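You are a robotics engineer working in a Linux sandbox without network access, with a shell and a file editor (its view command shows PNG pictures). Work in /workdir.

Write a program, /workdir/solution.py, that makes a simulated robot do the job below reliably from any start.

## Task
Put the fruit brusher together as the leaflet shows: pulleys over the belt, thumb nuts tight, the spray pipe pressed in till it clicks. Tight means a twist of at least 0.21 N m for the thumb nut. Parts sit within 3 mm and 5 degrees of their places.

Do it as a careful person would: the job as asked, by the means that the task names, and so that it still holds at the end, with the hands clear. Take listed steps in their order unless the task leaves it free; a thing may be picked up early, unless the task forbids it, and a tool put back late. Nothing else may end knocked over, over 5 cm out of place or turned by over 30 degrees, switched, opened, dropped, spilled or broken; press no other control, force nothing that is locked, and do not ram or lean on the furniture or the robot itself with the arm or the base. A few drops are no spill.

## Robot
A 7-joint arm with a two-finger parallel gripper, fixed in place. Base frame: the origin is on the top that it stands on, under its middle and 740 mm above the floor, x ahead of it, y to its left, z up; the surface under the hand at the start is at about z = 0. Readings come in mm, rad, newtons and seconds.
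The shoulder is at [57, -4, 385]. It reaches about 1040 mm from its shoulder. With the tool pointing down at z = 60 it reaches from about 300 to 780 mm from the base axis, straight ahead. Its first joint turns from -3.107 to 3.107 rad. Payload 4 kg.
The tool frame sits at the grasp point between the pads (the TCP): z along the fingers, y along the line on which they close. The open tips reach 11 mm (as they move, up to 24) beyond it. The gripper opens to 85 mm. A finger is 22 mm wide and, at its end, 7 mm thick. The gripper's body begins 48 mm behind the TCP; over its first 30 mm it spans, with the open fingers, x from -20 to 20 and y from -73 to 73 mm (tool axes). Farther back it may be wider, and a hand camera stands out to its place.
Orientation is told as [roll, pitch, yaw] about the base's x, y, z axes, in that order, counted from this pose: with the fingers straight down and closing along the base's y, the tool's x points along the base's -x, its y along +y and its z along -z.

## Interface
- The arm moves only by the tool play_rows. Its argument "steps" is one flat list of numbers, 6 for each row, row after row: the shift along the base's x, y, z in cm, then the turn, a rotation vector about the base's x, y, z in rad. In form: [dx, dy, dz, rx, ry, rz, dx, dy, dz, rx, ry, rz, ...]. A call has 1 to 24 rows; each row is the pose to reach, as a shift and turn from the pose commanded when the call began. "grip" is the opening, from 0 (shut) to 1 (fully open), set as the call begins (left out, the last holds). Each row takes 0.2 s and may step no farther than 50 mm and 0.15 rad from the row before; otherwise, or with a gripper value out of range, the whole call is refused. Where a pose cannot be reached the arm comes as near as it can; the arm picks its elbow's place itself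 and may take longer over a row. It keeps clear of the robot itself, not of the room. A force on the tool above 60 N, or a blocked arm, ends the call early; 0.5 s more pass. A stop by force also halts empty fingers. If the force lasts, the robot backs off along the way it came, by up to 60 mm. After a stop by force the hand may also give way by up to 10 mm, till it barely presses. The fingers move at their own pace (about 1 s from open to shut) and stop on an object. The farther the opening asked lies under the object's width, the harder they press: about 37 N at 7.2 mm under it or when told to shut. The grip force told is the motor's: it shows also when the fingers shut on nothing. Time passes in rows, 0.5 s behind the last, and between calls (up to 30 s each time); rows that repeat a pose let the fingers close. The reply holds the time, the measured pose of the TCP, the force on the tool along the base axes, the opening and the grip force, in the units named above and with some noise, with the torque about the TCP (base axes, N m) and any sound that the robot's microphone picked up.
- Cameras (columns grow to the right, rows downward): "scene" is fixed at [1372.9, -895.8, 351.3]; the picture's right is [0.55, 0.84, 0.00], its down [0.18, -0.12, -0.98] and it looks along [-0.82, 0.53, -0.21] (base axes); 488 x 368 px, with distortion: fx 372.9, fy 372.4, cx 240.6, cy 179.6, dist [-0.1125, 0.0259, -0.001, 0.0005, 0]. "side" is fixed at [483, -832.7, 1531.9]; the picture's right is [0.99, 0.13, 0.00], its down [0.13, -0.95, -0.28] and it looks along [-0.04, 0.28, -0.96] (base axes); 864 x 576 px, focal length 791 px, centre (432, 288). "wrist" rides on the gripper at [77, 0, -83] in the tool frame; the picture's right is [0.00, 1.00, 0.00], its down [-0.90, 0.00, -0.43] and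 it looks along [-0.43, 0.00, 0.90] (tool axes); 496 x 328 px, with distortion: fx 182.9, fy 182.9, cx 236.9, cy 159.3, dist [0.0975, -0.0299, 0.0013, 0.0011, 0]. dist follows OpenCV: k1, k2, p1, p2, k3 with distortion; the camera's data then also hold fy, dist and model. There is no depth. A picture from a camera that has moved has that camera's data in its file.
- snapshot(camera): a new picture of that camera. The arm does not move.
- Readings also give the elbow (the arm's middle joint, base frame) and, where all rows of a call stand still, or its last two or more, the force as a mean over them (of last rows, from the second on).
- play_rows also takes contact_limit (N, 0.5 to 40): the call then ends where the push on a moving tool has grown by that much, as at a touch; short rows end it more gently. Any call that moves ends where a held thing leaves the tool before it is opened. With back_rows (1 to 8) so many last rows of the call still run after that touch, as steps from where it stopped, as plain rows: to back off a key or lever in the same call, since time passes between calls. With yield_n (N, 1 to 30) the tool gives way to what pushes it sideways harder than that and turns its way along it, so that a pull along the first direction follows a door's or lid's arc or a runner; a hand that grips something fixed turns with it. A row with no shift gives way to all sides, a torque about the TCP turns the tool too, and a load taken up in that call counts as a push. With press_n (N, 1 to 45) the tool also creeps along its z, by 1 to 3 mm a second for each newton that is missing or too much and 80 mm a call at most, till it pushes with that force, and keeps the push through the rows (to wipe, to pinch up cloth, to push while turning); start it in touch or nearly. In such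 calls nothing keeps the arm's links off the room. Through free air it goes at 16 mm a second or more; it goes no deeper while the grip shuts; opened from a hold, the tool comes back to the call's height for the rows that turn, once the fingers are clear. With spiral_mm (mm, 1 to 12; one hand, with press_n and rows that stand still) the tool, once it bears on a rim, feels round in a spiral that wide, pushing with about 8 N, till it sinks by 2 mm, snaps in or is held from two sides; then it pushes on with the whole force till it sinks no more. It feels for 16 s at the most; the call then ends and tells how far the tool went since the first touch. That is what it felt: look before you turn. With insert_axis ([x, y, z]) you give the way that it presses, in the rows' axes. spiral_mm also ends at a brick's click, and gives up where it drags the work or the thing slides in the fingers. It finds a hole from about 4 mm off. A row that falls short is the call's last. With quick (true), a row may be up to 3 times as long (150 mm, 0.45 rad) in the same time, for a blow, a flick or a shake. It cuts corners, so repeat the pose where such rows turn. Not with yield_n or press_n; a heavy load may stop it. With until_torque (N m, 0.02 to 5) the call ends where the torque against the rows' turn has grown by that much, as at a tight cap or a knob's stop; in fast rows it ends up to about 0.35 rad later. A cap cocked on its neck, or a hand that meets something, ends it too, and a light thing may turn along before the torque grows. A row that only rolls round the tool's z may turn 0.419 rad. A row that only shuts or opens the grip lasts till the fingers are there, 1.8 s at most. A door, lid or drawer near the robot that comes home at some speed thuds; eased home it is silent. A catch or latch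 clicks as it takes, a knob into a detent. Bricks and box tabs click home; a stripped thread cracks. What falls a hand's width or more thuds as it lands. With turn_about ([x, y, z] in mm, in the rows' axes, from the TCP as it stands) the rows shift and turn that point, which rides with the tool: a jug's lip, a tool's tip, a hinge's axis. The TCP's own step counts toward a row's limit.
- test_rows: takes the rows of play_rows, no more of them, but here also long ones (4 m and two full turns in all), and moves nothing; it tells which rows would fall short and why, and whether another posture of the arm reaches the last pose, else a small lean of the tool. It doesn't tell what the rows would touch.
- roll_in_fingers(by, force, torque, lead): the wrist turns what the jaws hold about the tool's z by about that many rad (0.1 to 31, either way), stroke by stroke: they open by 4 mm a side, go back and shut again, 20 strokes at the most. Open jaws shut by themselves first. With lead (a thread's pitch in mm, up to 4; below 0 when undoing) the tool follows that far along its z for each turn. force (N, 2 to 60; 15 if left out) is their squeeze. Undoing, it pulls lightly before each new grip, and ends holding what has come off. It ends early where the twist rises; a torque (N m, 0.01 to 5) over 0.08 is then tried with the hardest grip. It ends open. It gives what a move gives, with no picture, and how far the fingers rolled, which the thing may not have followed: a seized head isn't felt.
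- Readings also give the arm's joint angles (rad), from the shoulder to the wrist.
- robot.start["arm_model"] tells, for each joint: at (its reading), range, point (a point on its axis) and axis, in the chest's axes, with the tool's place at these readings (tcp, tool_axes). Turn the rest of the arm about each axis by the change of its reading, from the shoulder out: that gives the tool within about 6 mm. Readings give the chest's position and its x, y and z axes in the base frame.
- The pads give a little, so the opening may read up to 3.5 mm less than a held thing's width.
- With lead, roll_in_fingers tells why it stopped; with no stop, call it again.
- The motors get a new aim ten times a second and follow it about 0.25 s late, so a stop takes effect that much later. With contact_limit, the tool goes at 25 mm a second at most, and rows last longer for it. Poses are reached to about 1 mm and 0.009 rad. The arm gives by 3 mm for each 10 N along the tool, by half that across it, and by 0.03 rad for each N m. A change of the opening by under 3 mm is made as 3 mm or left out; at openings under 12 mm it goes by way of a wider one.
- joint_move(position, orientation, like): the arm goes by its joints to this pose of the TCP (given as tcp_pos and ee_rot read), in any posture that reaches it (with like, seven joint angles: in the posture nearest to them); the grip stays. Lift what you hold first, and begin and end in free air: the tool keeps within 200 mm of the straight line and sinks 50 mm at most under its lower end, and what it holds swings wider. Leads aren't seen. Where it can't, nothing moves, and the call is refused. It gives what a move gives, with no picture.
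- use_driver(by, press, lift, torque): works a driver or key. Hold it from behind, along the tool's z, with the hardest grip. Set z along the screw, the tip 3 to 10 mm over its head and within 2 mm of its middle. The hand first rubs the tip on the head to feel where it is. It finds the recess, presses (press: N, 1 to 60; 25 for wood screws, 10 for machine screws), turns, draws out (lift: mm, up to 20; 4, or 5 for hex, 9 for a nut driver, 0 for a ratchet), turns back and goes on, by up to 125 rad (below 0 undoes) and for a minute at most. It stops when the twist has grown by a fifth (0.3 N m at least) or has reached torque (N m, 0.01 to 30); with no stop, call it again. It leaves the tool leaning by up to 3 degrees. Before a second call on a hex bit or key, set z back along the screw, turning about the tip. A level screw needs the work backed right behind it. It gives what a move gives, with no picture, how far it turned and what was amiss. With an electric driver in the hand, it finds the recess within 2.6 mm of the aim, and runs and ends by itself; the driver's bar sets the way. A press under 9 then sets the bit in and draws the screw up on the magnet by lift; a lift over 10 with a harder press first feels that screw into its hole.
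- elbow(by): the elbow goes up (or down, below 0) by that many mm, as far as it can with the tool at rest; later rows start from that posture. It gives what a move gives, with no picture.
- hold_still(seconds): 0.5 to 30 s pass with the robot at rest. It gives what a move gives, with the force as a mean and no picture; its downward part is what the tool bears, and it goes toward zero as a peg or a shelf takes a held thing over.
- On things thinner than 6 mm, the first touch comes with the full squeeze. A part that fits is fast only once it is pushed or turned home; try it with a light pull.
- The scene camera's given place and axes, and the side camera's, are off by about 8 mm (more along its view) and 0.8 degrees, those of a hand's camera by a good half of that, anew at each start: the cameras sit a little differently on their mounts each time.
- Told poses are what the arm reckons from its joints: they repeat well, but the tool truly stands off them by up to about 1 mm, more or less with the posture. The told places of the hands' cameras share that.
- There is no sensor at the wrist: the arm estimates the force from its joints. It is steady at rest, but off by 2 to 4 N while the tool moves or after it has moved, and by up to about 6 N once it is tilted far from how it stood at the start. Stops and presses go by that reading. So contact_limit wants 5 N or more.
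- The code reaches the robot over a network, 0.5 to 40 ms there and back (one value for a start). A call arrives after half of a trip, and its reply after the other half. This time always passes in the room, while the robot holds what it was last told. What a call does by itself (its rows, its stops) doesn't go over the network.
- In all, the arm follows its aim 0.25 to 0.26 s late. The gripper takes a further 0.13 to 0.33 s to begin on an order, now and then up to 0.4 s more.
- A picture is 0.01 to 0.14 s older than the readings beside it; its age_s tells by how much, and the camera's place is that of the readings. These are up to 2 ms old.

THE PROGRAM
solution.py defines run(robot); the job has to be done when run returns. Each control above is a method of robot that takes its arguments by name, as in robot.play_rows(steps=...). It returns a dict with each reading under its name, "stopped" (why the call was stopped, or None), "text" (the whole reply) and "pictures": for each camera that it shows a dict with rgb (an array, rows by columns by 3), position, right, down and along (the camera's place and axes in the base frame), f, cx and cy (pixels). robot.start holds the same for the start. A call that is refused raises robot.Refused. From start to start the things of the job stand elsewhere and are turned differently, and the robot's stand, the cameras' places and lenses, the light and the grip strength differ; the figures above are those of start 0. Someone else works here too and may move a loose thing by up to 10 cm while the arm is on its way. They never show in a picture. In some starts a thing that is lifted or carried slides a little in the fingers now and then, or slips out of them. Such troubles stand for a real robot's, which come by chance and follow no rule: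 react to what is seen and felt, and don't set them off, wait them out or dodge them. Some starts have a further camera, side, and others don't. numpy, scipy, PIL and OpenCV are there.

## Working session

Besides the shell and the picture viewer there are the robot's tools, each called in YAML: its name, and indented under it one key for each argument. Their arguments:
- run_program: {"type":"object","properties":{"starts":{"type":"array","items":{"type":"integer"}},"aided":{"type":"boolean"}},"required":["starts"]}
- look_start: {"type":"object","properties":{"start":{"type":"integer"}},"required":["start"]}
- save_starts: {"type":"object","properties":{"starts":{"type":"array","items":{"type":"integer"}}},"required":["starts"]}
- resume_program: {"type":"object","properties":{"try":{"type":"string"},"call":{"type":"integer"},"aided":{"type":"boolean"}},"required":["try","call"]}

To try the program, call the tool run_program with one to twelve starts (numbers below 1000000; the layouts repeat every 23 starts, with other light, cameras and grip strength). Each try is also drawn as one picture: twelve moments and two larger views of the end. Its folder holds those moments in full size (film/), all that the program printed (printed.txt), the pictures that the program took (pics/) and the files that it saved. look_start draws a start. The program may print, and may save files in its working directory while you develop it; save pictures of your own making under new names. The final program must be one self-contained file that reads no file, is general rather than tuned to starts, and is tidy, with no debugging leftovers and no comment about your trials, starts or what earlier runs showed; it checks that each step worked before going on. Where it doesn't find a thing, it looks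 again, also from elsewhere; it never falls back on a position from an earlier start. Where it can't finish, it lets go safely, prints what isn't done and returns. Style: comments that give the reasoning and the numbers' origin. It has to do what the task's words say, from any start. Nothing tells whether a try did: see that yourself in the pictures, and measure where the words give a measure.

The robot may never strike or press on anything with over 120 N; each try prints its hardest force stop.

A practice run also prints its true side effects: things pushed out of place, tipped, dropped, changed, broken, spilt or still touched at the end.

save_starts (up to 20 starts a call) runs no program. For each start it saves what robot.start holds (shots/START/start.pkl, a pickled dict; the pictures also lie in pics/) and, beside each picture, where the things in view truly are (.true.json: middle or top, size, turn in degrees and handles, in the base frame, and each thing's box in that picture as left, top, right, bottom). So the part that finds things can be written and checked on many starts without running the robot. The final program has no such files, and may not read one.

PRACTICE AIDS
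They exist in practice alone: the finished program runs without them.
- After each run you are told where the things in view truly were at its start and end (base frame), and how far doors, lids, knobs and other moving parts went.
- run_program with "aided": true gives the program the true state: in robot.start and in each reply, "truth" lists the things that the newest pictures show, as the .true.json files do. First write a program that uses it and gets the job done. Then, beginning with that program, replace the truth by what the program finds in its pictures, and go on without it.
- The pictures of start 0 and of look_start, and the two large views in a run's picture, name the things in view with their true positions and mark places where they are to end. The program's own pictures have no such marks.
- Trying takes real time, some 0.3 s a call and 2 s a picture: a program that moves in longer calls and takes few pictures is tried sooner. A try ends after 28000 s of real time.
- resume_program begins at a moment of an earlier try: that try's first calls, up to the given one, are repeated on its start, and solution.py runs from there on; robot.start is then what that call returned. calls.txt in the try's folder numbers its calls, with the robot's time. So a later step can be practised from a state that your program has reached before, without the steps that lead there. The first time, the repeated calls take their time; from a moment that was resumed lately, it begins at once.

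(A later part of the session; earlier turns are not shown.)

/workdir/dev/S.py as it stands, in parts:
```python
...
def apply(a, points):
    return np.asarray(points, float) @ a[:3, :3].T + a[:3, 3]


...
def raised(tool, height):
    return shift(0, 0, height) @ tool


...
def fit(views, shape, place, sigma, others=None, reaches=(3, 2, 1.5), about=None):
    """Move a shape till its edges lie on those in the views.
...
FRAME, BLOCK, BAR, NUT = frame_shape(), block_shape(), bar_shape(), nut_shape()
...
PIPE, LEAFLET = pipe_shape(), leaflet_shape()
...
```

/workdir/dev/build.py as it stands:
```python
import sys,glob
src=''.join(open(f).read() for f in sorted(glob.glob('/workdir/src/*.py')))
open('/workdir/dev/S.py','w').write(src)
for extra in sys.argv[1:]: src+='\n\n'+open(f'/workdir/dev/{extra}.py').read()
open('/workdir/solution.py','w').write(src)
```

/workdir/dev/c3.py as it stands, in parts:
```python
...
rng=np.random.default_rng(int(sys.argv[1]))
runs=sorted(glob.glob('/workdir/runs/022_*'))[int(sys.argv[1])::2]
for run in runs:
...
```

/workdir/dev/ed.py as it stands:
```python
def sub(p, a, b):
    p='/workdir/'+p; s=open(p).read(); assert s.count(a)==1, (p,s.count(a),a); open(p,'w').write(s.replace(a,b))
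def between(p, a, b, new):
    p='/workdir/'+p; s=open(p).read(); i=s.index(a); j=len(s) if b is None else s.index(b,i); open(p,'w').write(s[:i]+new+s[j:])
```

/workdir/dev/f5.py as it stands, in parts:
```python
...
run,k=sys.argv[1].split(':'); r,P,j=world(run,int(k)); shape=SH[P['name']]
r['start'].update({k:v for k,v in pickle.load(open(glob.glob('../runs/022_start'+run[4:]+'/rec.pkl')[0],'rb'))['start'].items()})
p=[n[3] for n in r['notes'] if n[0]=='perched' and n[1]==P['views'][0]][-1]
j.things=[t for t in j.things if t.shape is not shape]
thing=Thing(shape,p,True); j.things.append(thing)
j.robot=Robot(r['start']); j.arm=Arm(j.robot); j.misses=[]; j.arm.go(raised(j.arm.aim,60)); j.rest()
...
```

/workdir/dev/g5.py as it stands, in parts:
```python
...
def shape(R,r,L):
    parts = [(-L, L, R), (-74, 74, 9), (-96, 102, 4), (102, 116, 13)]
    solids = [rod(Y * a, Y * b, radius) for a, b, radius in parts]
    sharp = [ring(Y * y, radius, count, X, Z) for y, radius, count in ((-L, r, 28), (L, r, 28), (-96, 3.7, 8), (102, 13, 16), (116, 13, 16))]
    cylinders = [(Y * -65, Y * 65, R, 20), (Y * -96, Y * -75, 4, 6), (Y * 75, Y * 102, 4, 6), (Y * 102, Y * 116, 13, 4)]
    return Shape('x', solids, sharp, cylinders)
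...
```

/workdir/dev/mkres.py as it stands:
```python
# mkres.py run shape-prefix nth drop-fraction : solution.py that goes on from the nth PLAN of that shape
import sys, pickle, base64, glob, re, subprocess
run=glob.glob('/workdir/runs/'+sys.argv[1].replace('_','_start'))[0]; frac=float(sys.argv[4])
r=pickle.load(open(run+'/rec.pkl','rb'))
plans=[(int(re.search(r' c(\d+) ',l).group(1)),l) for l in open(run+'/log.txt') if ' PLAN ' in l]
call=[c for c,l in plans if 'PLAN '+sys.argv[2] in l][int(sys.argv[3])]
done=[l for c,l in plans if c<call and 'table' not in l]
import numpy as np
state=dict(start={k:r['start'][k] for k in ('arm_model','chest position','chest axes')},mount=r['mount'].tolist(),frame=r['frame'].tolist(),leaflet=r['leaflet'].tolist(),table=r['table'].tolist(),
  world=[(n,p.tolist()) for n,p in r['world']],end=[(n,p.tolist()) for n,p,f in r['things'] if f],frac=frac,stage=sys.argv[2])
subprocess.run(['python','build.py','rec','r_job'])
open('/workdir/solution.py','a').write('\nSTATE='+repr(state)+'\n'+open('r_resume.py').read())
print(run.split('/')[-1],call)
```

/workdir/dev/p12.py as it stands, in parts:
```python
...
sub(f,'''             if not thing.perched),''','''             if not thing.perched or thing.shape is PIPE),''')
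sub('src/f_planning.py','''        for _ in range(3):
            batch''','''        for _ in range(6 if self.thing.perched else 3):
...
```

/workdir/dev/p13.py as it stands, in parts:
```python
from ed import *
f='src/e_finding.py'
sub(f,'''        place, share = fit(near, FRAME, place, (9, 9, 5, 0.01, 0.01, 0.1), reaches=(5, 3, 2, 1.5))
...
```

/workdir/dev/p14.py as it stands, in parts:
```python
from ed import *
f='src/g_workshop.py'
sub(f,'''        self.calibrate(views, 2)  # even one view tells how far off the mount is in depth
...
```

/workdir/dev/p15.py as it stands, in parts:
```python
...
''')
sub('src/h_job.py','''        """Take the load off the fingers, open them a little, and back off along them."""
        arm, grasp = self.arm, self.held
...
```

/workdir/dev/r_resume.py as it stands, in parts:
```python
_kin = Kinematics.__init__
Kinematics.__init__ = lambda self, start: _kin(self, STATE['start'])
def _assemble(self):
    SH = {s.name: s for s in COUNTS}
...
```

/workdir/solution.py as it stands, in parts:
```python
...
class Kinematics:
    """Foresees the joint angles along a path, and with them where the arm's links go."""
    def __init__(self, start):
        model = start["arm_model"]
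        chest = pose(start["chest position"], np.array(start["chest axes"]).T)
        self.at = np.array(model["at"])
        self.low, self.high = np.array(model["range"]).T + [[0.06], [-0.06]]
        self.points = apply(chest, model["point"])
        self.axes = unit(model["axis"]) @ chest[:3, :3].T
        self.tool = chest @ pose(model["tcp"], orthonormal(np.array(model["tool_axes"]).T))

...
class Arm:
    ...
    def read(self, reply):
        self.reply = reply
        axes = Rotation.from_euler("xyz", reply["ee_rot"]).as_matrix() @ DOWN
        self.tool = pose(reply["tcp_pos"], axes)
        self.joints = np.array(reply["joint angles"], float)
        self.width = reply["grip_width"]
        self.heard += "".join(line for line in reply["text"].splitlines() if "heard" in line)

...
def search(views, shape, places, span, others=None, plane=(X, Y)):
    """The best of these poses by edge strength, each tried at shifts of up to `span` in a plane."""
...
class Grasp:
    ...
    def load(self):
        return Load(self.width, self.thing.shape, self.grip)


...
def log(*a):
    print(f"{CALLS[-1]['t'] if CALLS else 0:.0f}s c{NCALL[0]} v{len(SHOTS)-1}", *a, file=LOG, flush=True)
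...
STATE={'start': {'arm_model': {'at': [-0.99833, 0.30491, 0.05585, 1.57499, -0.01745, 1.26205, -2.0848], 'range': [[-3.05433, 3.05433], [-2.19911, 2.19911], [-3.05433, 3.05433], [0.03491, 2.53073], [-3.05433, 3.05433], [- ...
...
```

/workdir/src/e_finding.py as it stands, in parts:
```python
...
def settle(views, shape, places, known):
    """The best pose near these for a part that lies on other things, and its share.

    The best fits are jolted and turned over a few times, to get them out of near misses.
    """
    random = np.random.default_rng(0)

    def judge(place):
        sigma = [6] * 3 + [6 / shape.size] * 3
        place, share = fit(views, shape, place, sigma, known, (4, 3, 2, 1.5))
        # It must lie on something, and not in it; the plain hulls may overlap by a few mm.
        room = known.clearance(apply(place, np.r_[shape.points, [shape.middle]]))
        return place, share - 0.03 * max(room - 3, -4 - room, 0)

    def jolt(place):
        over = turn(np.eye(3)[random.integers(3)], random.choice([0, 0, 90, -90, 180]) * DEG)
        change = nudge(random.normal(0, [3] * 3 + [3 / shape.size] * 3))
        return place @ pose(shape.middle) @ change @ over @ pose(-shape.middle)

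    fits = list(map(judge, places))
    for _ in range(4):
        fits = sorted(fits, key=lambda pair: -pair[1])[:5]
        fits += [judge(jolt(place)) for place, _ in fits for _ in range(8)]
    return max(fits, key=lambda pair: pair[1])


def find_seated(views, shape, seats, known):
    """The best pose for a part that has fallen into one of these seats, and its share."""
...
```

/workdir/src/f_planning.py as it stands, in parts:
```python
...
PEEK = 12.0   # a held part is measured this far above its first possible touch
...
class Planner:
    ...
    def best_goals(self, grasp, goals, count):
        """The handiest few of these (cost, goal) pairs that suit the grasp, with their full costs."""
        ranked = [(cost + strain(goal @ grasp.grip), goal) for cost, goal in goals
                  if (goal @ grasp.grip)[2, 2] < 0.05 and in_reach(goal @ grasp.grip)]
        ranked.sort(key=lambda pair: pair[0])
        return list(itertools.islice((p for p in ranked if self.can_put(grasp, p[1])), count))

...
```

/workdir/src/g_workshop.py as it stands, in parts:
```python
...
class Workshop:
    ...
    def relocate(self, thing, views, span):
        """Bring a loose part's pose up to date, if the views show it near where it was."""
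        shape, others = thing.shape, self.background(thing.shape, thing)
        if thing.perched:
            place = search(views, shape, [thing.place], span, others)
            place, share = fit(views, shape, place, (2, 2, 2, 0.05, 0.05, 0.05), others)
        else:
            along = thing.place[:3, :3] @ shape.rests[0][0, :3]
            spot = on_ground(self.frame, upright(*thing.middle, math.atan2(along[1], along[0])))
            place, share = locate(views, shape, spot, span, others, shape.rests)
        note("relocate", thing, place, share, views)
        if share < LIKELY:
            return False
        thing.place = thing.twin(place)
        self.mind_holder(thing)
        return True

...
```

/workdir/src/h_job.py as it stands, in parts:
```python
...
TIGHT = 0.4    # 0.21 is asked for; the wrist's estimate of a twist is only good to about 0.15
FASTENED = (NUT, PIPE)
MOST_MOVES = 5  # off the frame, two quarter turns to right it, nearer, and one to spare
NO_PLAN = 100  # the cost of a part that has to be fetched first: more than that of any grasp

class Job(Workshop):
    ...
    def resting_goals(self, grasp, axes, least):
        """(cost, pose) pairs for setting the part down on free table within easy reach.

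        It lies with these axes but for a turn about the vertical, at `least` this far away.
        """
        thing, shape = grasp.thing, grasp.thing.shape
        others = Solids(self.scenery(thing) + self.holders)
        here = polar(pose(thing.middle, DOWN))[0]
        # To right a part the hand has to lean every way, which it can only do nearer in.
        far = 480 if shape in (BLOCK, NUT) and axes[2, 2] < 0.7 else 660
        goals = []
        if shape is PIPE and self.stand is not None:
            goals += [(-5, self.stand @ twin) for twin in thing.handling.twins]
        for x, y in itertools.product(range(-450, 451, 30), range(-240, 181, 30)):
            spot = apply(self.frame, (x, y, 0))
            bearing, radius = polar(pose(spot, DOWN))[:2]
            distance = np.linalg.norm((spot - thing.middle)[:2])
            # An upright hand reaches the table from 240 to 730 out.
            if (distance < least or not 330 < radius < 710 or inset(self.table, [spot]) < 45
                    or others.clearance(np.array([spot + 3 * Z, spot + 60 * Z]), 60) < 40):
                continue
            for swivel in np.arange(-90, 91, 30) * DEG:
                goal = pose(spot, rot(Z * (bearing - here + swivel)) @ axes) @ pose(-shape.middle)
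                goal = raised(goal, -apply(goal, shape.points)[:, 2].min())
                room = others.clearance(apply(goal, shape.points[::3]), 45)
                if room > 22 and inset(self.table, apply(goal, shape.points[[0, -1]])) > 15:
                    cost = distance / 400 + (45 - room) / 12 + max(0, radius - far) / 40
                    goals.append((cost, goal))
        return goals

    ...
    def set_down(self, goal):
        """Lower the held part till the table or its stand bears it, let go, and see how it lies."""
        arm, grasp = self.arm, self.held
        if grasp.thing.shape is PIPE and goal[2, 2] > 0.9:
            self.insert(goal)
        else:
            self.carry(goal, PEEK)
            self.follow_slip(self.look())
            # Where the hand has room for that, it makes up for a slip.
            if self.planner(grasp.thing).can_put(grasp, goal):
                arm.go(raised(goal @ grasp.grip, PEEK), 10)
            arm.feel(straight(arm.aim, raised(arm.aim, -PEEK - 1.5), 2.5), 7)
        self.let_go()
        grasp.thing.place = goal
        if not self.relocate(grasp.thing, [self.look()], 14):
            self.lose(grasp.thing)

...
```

```bash
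cd /workdir/dev; cat > p16.py <<'E'
from ed import *
sub('src/h_job.py','''                goal = raised(goal, -apply(goal, shape.points)[:, 2].min())
''','''                goal = raised(goal, FEEL - apply(goal, shape.points)[:, 2].min())
''')
sub('src/h_job.py','''raised(arm.aim, -PEEK - 1.5), 2.5), 7)''','''raised(arm.aim, -PEEK - FEEL - 1.5), 2.5), 7)''')
sub('src/h_job.py','''FASTENED = (NUT, PIPE)
''','''FASTENED = (NUT, PIPE)
FEEL = 3.0     # the last mm down to the table are felt for, not planned: a finger may land first
''')
sub('src/f_planning.py','''[2, 2] < 0.05 and in_reach''','''[2, 2] < 0.2 and in_reach''')
sub('src/e_finding.py','''    return max(fits, key=lambda pair: pair[1])


def find_seated''','''    place, share = max(fits, key=lambda pair: pair[1])
    return out_of_table(shape, place), share


def out_of_table(shape, place):
    """Depth is what a picture tells least well, and no part reaches into the table."""
    return raised(place, max(0, -apply(place, shape.points)[:, 2].min()))


def find_seated''')
sub('src/g_workshop.py','''            place, share = fit(views, shape, place, (2, 2, 2, 0.05, 0.05, 0.05), others)
''','''            place, share = fit(views, shape, place, (2, 2, 2, 0.05, 0.05, 0.05), others)
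            place = out_of_table(shape, place)
''')
E
python p16.py; python mkres.py 022_478 spray 0 -1; sed -i 's/^thing=Thing(shape,p,True)/p=out_of_table(shape,p); thing=Thing(shape,p,True)/' f5.py; python f5.py 027_478:1 | tail -22
```

```text
022_start478 288
0.8 0 [634.3 -91.9  25.3] None False
2.6 0 [ 642.4 -137.2   28.3] 30 True
1.6 10 [ 646.  -136.6   28. ] None False
4.8 0 [634.3 -91.9  29.3] 30 True
2.6 10 [637.9 -91.3  29. ] 20 False
0.6 20 [641.3 -90.7  28.1] None False
1.1 15 [ 643.4 -142.6   27.6] None False
2.1 15 [633.3 -86.6  28.6] 30 True
escape [29.5  5.3 -0. ] True True [(np.float64(0.13), np.True_, 347, False), (np.float64(0.13), np.True_, 706, False)] 97.37515080939771
43 3 [True, True, False]
escape [29.5  5.3 -0. ] True True [(np.float64(0.13), np.True_, 376, True), (np.float64(0.13), np.True_, 690, False)] 97.37515080939771
43 3 [True, True, True]
escape [29.5  5.3 -0. ] True True [(np.float64(0.12), np.True_, 401, True), (np.float64(0.12), np.True_, 669, False)] 97.16499523709142
43 0 []
escape [29.5  5.3 -0. ] True True [(np.float64(0.12), np.True_, 401, True), (np.float64(0.12), np.True_, 669, False)] 97.16499523709142
43 0 []
escape [29.5  5.3 -0. ] True True [(np.float64(0.13), np.True_, 376, True), (np.float64(0.13), np.True_, 690, False)] 97.37515080939771
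43 3 [True, True, False]
escape [29.5  5.3 -0. ] True True [(np.float64(0.13), np.True_, 347, True), (np.float64(0.13), np.True_, 706, False)] 97.37515080939771
43 3 [True, True, True]
escape [29.5  5.3 -0. ] True True [(np.float64(0.12), np.True_, 301, False), (np.float64(0.12), np.False_, 731, False)] 97.0800541087544
43 0 []
```

resume_program:
  try: "022_start478"
  call: 288

```text
start 478: the program ran to its end; ended at 921 s after 22 calls; force stops 0; side effects: none; picture: runs/028_start478/film.png
truly, at the start (base frame, mm): bearing block middle [756.0, -280.0, 15.0], turned 142.0 degrees; bearing block middle [936.0, -399.0, 15.0], turned -11.0 degrees; bearing block middle [613.0, -73.0, 15.0], turned 156.0 degrees; bearing block middle [563.0, -68.0, 15.0], turned 38.0 degrees; bearing block middle [664.0, -146.0, 15.0], turned 3.0 degrees; bearing block middle [756.0, -330.0, 15.0], turned -57.0 degrees; bearing block middle [742.0, -222.0, 15.0], turned -41.0 degrees; bearing block middle [459.0, -79.0, 15.0], turned 91.0 degrees; brush roller middle [154.0, -253.0, 33.0], turned 4.0 degrees; brush roller middle [-2.0, -263.0, 33.0], turned 4.0 degrees; sponge roller middle [232.0, -248.0, 33.0], turned 4.0 degrees; sponge roller middle [76.0, -258.0, 33.0], turned 4.0 degrees; clamp bar middle [406.0, -453.0, 8.0], turned 4.0 degrees; clamp bar middle [633.0, -358.0, 8.0], turned 71.0 degrees; thumb nut middle [492.0, -395.0, 12.0], turned 140.0 degrees; thumb nut middle [135.0, -453.0, 12.0], turned 68.0 degrees
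truly, at the end (base frame, mm): bearing block middle [489.0, -320.0, 60.0], turned -180.0 degrees; bearing block middle [373.0, -320.0, 60.0], turned 0.0 degrees; bearing block middle [431.0, -149.0, 60.0], turned 180.0 degrees; bearing block middle [431.0, -319.0, 60.0], turned 0.0 degrees; bearing block middle [547.0, -320.0, 60.0], turned 1.0 degrees; bearing block middle [547.0, -150.0, 60.0], turned -179.0 degrees; brush roller middle [373.0, -225.0, 65.0], turned 0.0 degrees; brush roller middle [431.0, -225.0, 65.0], turned 0.0 degrees; sponge roller middle [547.0, -225.0, 65.0], turned 1.0 degrees; sponge roller middle [489.0, -225.0, 65.0], turned 0.0 degrees; clamp bar middle [460.0, -150.0, 83.0], turned 0.0 degrees; clamp bar middle [460.0, -320.0, 83.0], turned 180.0 degrees; thumb nut middle [460.0, -150.0, 102.0], turned 175.0 degrees; thumb nut middle [460.0, -320.0, 102.0], turned 75.0 degrees; spray pipe middle [326.0, -235.0, 112.0], turned -180.0 degrees; leaflet middle [454.0, 78.0, 133.0], turned -3.0 degrees
The fruit brusher is put together.
```

```bash
cd /workdir; cat $(ls -d runs/* | tail -1)/log.txt | cut -c1-250
```

```text
0s c0 v-1 PLAN spray pipe at [ 844.1 -166.4  100.8] up 1 r785 lean 25>25 w12/29  to [-134.     0.   153.5] q3 0.8
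889s c4 v0   reloc spray pipe 0.89 [-0.2 -0.4 -1.  -0.   0.  -0.3]
904s c11 v1   held 0.11 [ 0.2 -0.3  0.2  0.1 -0.   0. ] slid 0.18 [-0.7  0.1 -0.2 -0.   4.   0.1] SLID
904s c11 v1   held 0.18 [-0.7  0.1 -0.2 -0.   4.   0.1] slid 0.66 [ 2.6 -0.2 -7.9 16.7  4.3  6.7] SLID
904s c11 v1   frame 0.84 [-0.3  0.4 -0.5  0.  -0.1  0.3]
907s c13 v2   held 0.52 [-0.7  0.8 -0.5  1.   0.4  0.6] slid 0.52 [-0.7  0.8 -0.5  1.   0.4  0.6] 
907s c13 v2   held 0.52 [-0.7  0.8 -0.5  1.   0.4  0.6] slid 0.85 [ 0.6  1.  -1.   3.9  0.7  1.7] SLID
907s c13 v2   frame 0.80 [-0.1 -0.4 -0.3 -0.1 -0.1  0.3]
911s c15 v2   insert 0 [ 0.3 -0.5  2.9] [1.0, -2.8, 12.9] 
913s c17 v2     heard: snap
914s c17 v2 press 15 [-0.  -0.2  2. ] [1.8, -0.9, -0.4]
917s c20 v3   frame 0.84 [-0.3  0.1 -1.   0.   0.1  0.2]
917s c20 v3   inspect 0.86 [-0.3  1.1  1.5  0.2 -0.1 -0.1]
920s c22 v3 END The fruit brusher is put together.
```

```bash
cd /workdir/dev; cat > mkres.py <<'E'
# mkres.py run:shape-prefix:nth:drop-fraction ... : solution.py that goes on from the nth PLAN of that shape
import sys, pickle, glob, re, subprocess, numpy as np
ST=[]
for a in sys.argv[1:]:
    name,stage,nth,frac=a.split(':')
    run=glob.glob('/workdir/runs/'+name.replace('_','_start'))[0]
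    r=pickle.load(open(run+'/rec.pkl','rb'))
    plans=[(int(re.search(r' c(\d+) ',l).group(1)),l) for l in open(run+'/log.txt') if ' PLAN ' in l]
    call=[c for c,l in plans if 'PLAN '+stage in l or stage=='roller' and 'roller' in l][int(nth)]
    at=[c['tool'][:3,3] for c in r['calls'] if c['c']<=call][-1]
    ST.append(dict(at=at.tolist(),start={k:r['start'][k] for k in ('arm_model','chest position','chest axes')},mount=r['mount'].tolist(),frame=r['frame'].tolist(),leaflet=r['leaflet'].tolist(),table=r['table'].tolist(),
      world=[(n,p.tolist()) for n,p in r['world']],end=[(n,p.tolist()) for n,p,f in r['things'] if f],frac=float(frac),stage=stage))
    print(run.split('/')[-1],call)
subprocess.run(['python','build.py','rec','r_job'])
open('/workdir/solution.py','a').write('\nSTATES='+repr(ST)+'\n'+open('r_resume.py').read())
E
python - <<'E'
from ed import *
sub('dev/r_resume.py','''Kinematics.__init__ = lambda self, start: _kin(self, STATE['start'])
''','''STATE = {}
def _kin2(self, start):
    STATE.update(min(STATES, key=lambda s: np.linalg.norm(np.subtract(s['at'], start['tcp_pos']))))
    _kin(self, STATE['start'])
Kinematics.__init__ = _kin2
''')
E
python mkres.py 022_472:spray:0:0.3 022_480:spray:0:0.5 022_469:spray:0:0.7 022_482:spray:0:0.85 022_473:spray:0:0.15 022_460:spray:0:0.6
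```

```text
022_start472 335
022_start480 341
022_start469 286
022_start482 290
022_start473 295
022_start460 340
```

resume_program:
  try: "022_start472"
  call: 335

```text
start 472: the program ran to its end; ended at 1425 s after 337 calls; force stops 0; side effects: none; picture: runs/029_start472/film.png
truly, at the start (base frame, mm): bearing block middle [199.0, 425.0, 15.0], turned -153.0 degrees; bearing block middle [248.0, 295.0, 15.0], turned -175.0 degrees; bearing block middle [127.0, 433.0, 15.0], turned 0.0 degrees; bearing block middle [201.0, 286.0, 15.0], turned 143.0 degrees; bearing block middle [-31.0, 425.0, 15.0], turned 164.0 degrees; bearing block middle [152.0, 119.0, 15.0], turned 150.0 degrees; bearing block middle [417.0, 477.0, 15.0], turned 86.0 degrees; bearing block middle [-30.0, 240.0, 15.0], turned 18.0 degrees; brush roller middle [727.0, 284.0, 33.0], turned 178.0 degrees; brush roller middle [883.0, 278.0, 33.0], turned 178.0 degrees; sponge roller middle [650.0, 287.0, 33.0], turned 178.0 degrees; sponge roller middle [805.0, 281.0, 33.0], turned 178.0 degrees; clamp bar middle [446.0, 545.0, 8.0], turned 165.0 degrees; clamp bar middle [206.0, 488.0, 8.0], turned -177.0 degrees; thumb nut middle [676.0, 472.0, 12.0], turned 124.0 degrees; thumb nut middle [592.0, 481.0, 12.0], turned -67.0 degrees
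truly, at the end (base frame, mm): bearing block middle [527.0, 420.0, 60.0], turned 180.0 degrees; bearing block middle [469.0, 250.0, 60.0], turned -180.0 degrees; bearing block middle [353.0, 250.0, 60.0], turned 0.0 degrees; bearing block middle [527.0, 250.0, 60.0], turned 0.0 degrees; bearing block middle [411.0, 250.0, 60.0], turned 0.0 degrees; bearing block middle [411.0, 420.0, 60.0], turned 180.0 degrees; bearing block middle [470.0, 420.0, 60.0], turned 0.0 degrees; bearing block middle [353.0, 420.0, 60.0], turned 180.0 degrees; brush roller middle [470.0, 325.0, 65.0], turned -180.0 degrees; brush roller middle [528.0, 325.0, 65.0], turned 180.0 degrees; sponge roller middle [353.0, 325.0, 65.0], turned -180.0 degrees; sponge roller middle [411.0, 325.0, 65.0], turned 180.0 degrees; clamp bar middle [439.0, 420.0, 83.0], turned -180.0 degrees; clamp bar middle [439.0, 250.0, 83.0], turned -180.0 degrees; thumb nut middle [440.0, 250.0, 102.0], turned 85.0 degrees; thumb nut middle [440.0, 420.0, 102.0], turned -95.0 degrees
Stopped: no spray pipe can be found and reached
Not fitted: spray pipe (1 of 1)
```

resume_program:
  try: "022_start480"
  call: 341

```text
start 480: the program ran to its end; ended at 1070 s after 52 calls; force stops 0; side effects: none; picture: runs/030_start480/film.png
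truly, at the start (base frame, mm): bearing block middle [637.0, -68.0, 15.0], turned 37.0 degrees; bearing block middle [602.0, 245.0, 15.0], turned -125.0 degrees; bearing block middle [719.0, 288.0, 15.0], turned 49.0 degrees; bearing block middle [559.0, 400.0, 15.0], turned -4.0 degrees; bearing block middle [839.0, 441.0, 15.0], turned 17.0 degrees; bearing block middle [710.0, 222.0, 15.0], turned 141.0 degrees; bearing block middle [650.0, 233.0, 15.0], turned 67.0 degrees; bearing block middle [610.0, 305.0, 15.0], turned -30.0 degrees; brush roller middle [220.0, -122.0, 33.0], turned 67.0 degrees; brush roller middle [159.0, -266.0, 33.0], turned 67.0 degrees; sponge roller middle [251.0, -51.0, 33.0], turned 67.0 degrees; sponge roller middle [190.0, -194.0, 33.0], turned 67.0 degrees; clamp bar middle [621.0, -15.0, 8.0], turned 47.0 degrees; clamp bar middle [822.0, 136.0, 8.0], turned 25.0 degrees; thumb nut middle [480.0, -209.0, 12.0], turned 93.0 degrees; thumb nut middle [374.0, -253.0, 12.0], turned -173.0 degrees
truly, at the end (base frame, mm): bearing block middle [493.0, 210.0, 60.0], turned 46.0 degrees; bearing block middle [451.0, 169.0, 60.0], turned -135.0 degrees; bearing block middle [531.0, 8.0, 60.0], turned 45.0 degrees; bearing block middle [614.0, 90.0, 60.0], turned 46.0 degrees; bearing block middle [490.0, -33.0, 60.0], turned 45.0 degrees; bearing block middle [572.0, 49.0, 60.0], turned -135.0 degrees; bearing block middle [370.0, 87.0, 60.0], turned 45.0 degrees; bearing block middle [411.0, 128.0, 60.0], turned 45.0 degrees; brush roller middle [423.0, 35.0, 65.0], turned 45.0 degrees; brush roller middle [464.0, 74.0, 65.0], turned 45.0 degrees; sponge roller middle [504.0, 116.0, 65.0], turned 45.0 degrees; sponge roller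 middle [545.0, 157.0, 65.0], turned 46.0 degrees; clamp bar middle [432.0, 148.0, 83.0], turned 45.0 degrees; clamp bar middle [551.0, 28.0, 83.0], turned 45.0 degrees; thumb nut middle [431.0, 148.0, 102.0], turned 84.0 degrees; thumb nut middle [552.0, 28.0, 102.0], turned 170.0 degrees
Stopped: no spray pipe can be found and reached
Not fitted: spray pipe (1 of 1)
```

resume_program:
  try: "022_start469"
  call: 286

```text
start 469: the program ran to its end; ended at 1042 s after 99 calls; force stops 0; side effects: none; picture: runs/031_start469/film.png
truly, at the start (base frame, mm): bearing block middle [412.0, 434.0, 15.0], turned -180.0 degrees; bearing block middle [168.0, 317.0, 15.0], turned -97.0 degrees; bearing block middle [-87.0, 421.0, 15.0], turned -147.0 degrees; bearing block middle [221.0, 339.0, 15.0], turned 159.0 degrees; bearing block middle [219.0, 206.0, 15.0], turned -114.0 degrees; bearing block middle [223.0, 149.0, 15.0], turned 178.0 degrees; bearing block middle [124.0, 333.0, 15.0], turned 117.0 degrees; bearing block middle [55.0, 328.0, 15.0], turned -47.0 degrees; brush roller middle [706.0, 265.0, 33.0], turned -165.0 degrees; brush roller middle [857.0, 305.0, 33.0], turned -165.0 degrees; sponge roller middle [630.0, 245.0, 33.0], turned -165.0 degrees; sponge roller middle [781.0, 285.0, 33.0], turned -165.0 degrees; clamp bar middle [490.0, 526.0, 8.0], turned 4.0 degrees; clamp bar middle [196.0, 487.0, 8.0], turned -173.0 degrees; thumb nut middle [427.0, 106.0, 12.0], turned -161.0 degrees; thumb nut middle [587.0, 454.0, 12.0], turned -56.0 degrees
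truly, at the end (base frame, mm): bearing block middle [361.0, 370.0, 60.0], turned 180.0 degrees; bearing block middle [361.0, 200.0, 60.0], turned 180.0 degrees; bearing block middle [420.0, 370.0, 60.0], turned 0.0 degrees; bearing block middle [478.0, 370.0, 60.0], turned 180.0 degrees; bearing block middle [303.0, 370.0, 60.0], turned 0.0 degrees; bearing block middle [477.0, 200.0, 60.0], turned 180.0 degrees; bearing block middle [303.0, 200.0, 60.0], turned 0.0 degrees; bearing block middle [419.0, 200.0, 60.0], turned 179.0 degrees; brush roller middle [419.0, 275.0, 65.0], turned 180.0 degrees; brush roller middle [478.0, 274.0, 65.0], turned 180.0 degrees; sponge roller middle [361.0, 274.0, 65.0], turned -180.0 degrees; sponge roller middle [302.0, 274.0, 65.0], turned -180.0 degrees; clamp bar middle [391.0, 370.0, 83.0], turned 0.0 degrees; clamp bar middle [390.0, 200.0, 83.0], turned 180.0 degrees; thumb nut middle [390.0, 370.0, 102.0], turned 171.0 degrees; thumb nut middle [390.0, 200.0, 102.0], turned -93.0 degrees
Stopped: no spray pipe can be found and reached
Not fitted: spray pipe (1 of 1)
```

resume_program:
  try: "022_start482"
  call: 290

```text
start 482: the program ran to its end; ended at 1434 s after 296 calls; force stops 0; side effects: none; picture: runs/032_start482/film.png
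truly, at the start (base frame, mm): bearing block middle [440.0, 241.0, 15.0], turned -178.0 degrees; bearing block middle [642.0, 142.0, 15.0], turned 16.0 degrees; bearing block middle [581.0, 110.0, 15.0], turned -171.0 degrees; bearing block middle [556.0, 320.0, 15.0], turned -25.0 degrees; bearing block middle [490.0, 261.0, 15.0], turned -155.0 degrees; bearing block middle [672.0, 107.0, 15.0], turned -122.0 degrees; bearing block middle [399.0, 211.0, 15.0], turned -108.0 degrees; bearing block middle [331.0, 157.0, 15.0], turned -23.0 degrees; brush roller middle [178.0, -180.0, 33.0], turned 40.0 degrees; brush roller middle [59.0, -281.0, 33.0], turned 40.0 degrees; sponge roller middle [238.0, -130.0, 33.0], turned 40.0 degrees; sponge roller middle [118.0, -231.0, 33.0], turned 40.0 degrees; clamp bar middle [555.0, -84.0, 8.0], turned 62.0 degrees; clamp bar middle [821.0, 332.0, 8.0], turned 160.0 degrees; thumb nut middle [629.0, -121.0, 12.0], turned -74.0 degrees; thumb nut middle [325.0, -375.0, 12.0], turned -89.0 degrees
truly, at the end (base frame, mm): bearing block middle [341.0, 57.0, 60.0], turned -135.0 degrees; bearing block middle [419.0, -104.0, 60.0], turned 45.0 degrees; bearing block middle [501.0, -21.0, 60.0], turned -135.0 degrees; bearing block middle [461.0, -63.0, 60.0], turned 45.0 degrees; bearing block middle [542.0, 19.0, 60.0], turned -135.0 degrees; bearing block middle [299.0, 16.0, 60.0], turned -135.0 degrees; bearing block middle [381.0, 98.0, 60.0], turned -135.0 degrees; bearing block middle [422.0, 139.0, 60.0], turned 45.0 degrees; brush roller middle [353.0, -37.0, 65.0], turned 45.0 degrees; brush roller middle [395.0, 3.0, 65.0], turned 45.0 degrees; sponge roller middle [435.0, 45.0, 65.0], turned 45.0 degrees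; sponge roller middle [475.0, 87.0, 65.0], turned 45.0 degrees; clamp bar middle [360.0, 77.0, 83.0], turned 44.0 degrees; clamp bar middle [482.0, -43.0, 83.0], turned -135.0 degrees; thumb nut middle [361.0, 78.0, 102.0], turned -98.0 degrees; thumb nut middle [481.0, -43.0, 102.0], turned -48.0 degrees
Stopped: no spray pipe can be found and reached
Not fitted: spray pipe (1 of 1)
```

resume_program:
  try: "022_start473"
  call: 295

```text
start 473: the program ran to its end; ended at 940 s after 44 calls; force stops 0; side effects: none; picture: runs/033_start473/film.png
truly, at the start (base frame, mm): bearing block middle [602.0, -158.0, 15.0], turned -7.0 degrees; bearing block middle [540.0, -520.0, 15.0], turned -47.0 degrees; bearing block middle [640.0, -258.0, 15.0], turned 13.0 degrees; bearing block middle [639.0, -424.0, 15.0], turned -91.0 degrees; bearing block middle [486.0, -152.0, 15.0], turned 161.0 degrees; bearing block middle [704.0, -383.0, 15.0], turned 98.0 degrees; bearing block middle [715.0, -274.0, 15.0], turned 85.0 degrees; bearing block middle [725.0, -538.0, 15.0], turned -136.0 degrees; brush roller middle [148.0, -317.0, 33.0], turned -19.0 degrees; brush roller middle [1.0, -267.0, 33.0], turned -19.0 degrees; sponge roller middle [222.0, -342.0, 33.0], turned -19.0 degrees; sponge roller middle [75.0, -292.0, 33.0], turned -19.0 degrees; clamp bar middle [348.0, -524.0, 8.0], turned 2.0 degrees; clamp bar middle [690.0, -490.0, 8.0], turned -1.0 degrees; thumb nut middle [70.0, -485.0, 12.0], turned -71.0 degrees; thumb nut middle [180.0, -524.0, 12.0], turned -174.0 degrees
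truly, at the end (base frame, mm): bearing block middle [489.0, -250.0, 60.0], turned 0.0 degrees; bearing block middle [373.0, -251.0, 60.0], turned 0.0 degrees; bearing block middle [431.0, -250.0, 60.0], turned 0.0 degrees; bearing block middle [489.0, -420.0, 60.0], turned 0.0 degrees; bearing block middle [547.0, -250.0, 60.0], turned -180.0 degrees; bearing block middle [431.0, -420.0, 60.0], turned 180.0 degrees; bearing block middle [547.0, -420.0, 60.0], turned 180.0 degrees; bearing block middle [373.0, -421.0, 60.0], turned 0.0 degrees; brush roller middle [373.0, -325.0, 65.0], turned 0.0 degrees; brush roller middle [430.0, -324.0, 65.0], turned 0.0 degrees; sponge roller middle [489.0, -325.0, 65.0], turned 0.0 degrees; sponge roller middle [547.0, -325.0, 65.0], turned 0.0 degrees; clamp bar middle [460.0, -250.0, 83.0], turned 0.0 degrees; clamp bar middle [461.0, -420.0, 83.0], turned 0.0 degrees; thumb nut middle [460.0, -420.0, 102.0], turned -50.0 degrees; thumb nut middle [460.0, -250.0, 102.0], turned 171.0 degrees
The fruit brusher is put together.
```

resume_program:
  try: "022_start460"
  call: 340

```text
start 460: the program ran to its end; ended at 1330 s after 240 calls; force stops 0; side effects: none; picture: runs/034_start460/film.png
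truly, at the start (base frame, mm): bearing block middle [647.0, -196.0, 15.0], turned 0.0 degrees; bearing block middle [663.0, -290.0, 15.0], turned 92.0 degrees; bearing block middle [943.0, -180.0, 15.0], turned 85.0 degrees; bearing block middle [539.0, -172.0, 15.0], turned 97.0 degrees; bearing block middle [685.0, -474.0, 15.0], turned -48.0 degrees; bearing block middle [810.0, -343.0, 15.0], turned 80.0 degrees; bearing block middle [617.0, -149.0, 15.0], turned -167.0 degrees; bearing block middle [622.0, -443.0, 15.0], turned -168.0 degrees; brush roller middle [163.0, -314.0, 33.0], turned -12.0 degrees; brush roller middle [11.0, -282.0, 33.0], turned -12.0 degrees; sponge roller middle [240.0, -330.0, 33.0], turned -12.0 degrees; sponge roller middle [87.0, -298.0, 33.0], turned -12.0 degrees; clamp bar middle [460.0, -524.0, 8.0], turned -175.0 degrees; clamp bar middle [741.0, -528.0, 8.0], turned 177.0 degrees; thumb nut middle [33.0, -490.0, 12.0], turned -55.0 degrees; thumb nut middle [251.0, -564.0, 12.0], turned -53.0 degrees
truly, at the end (base frame, mm): bearing block middle [431.0, -250.0, 60.0], turned 0.0 degrees; bearing block middle [373.0, -250.0, 60.0], turned 180.0 degrees; bearing block middle [373.0, -421.0, 60.0], turned -180.0 degrees; bearing block middle [547.0, -250.0, 60.0], turned 0.0 degrees; bearing block middle [489.0, -420.0, 60.0], turned 0.0 degrees; bearing block middle [431.0, -420.0, 60.0], turned 0.0 degrees; bearing block middle [489.0, -250.0, 60.0], turned 180.0 degrees; bearing block middle [547.0, -420.0, 60.0], turned 180.0 degrees; brush roller middle [372.0, -325.0, 65.0], turned 0.0 degrees; brush roller middle [431.0, -326.0, 65.0], turned 0.0 degrees; sponge roller middle [489.0, -326.0, 65.0], turned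 0.0 degrees; sponge roller middle [548.0, -325.0, 65.0], turned 0.0 degrees; clamp bar middle [460.0, -250.0, 83.0], turned -180.0 degrees; clamp bar middle [461.0, -419.0, 83.0], turned -180.0 degrees; thumb nut middle [460.0, -420.0, 102.0], turned -52.0 degrees; thumb nut middle [460.0, -250.0, 102.0], turned -57.0 degrees
Stopped: no spray pipe can be found and reached
Not fitted: spray pipe (1 of 1)
```

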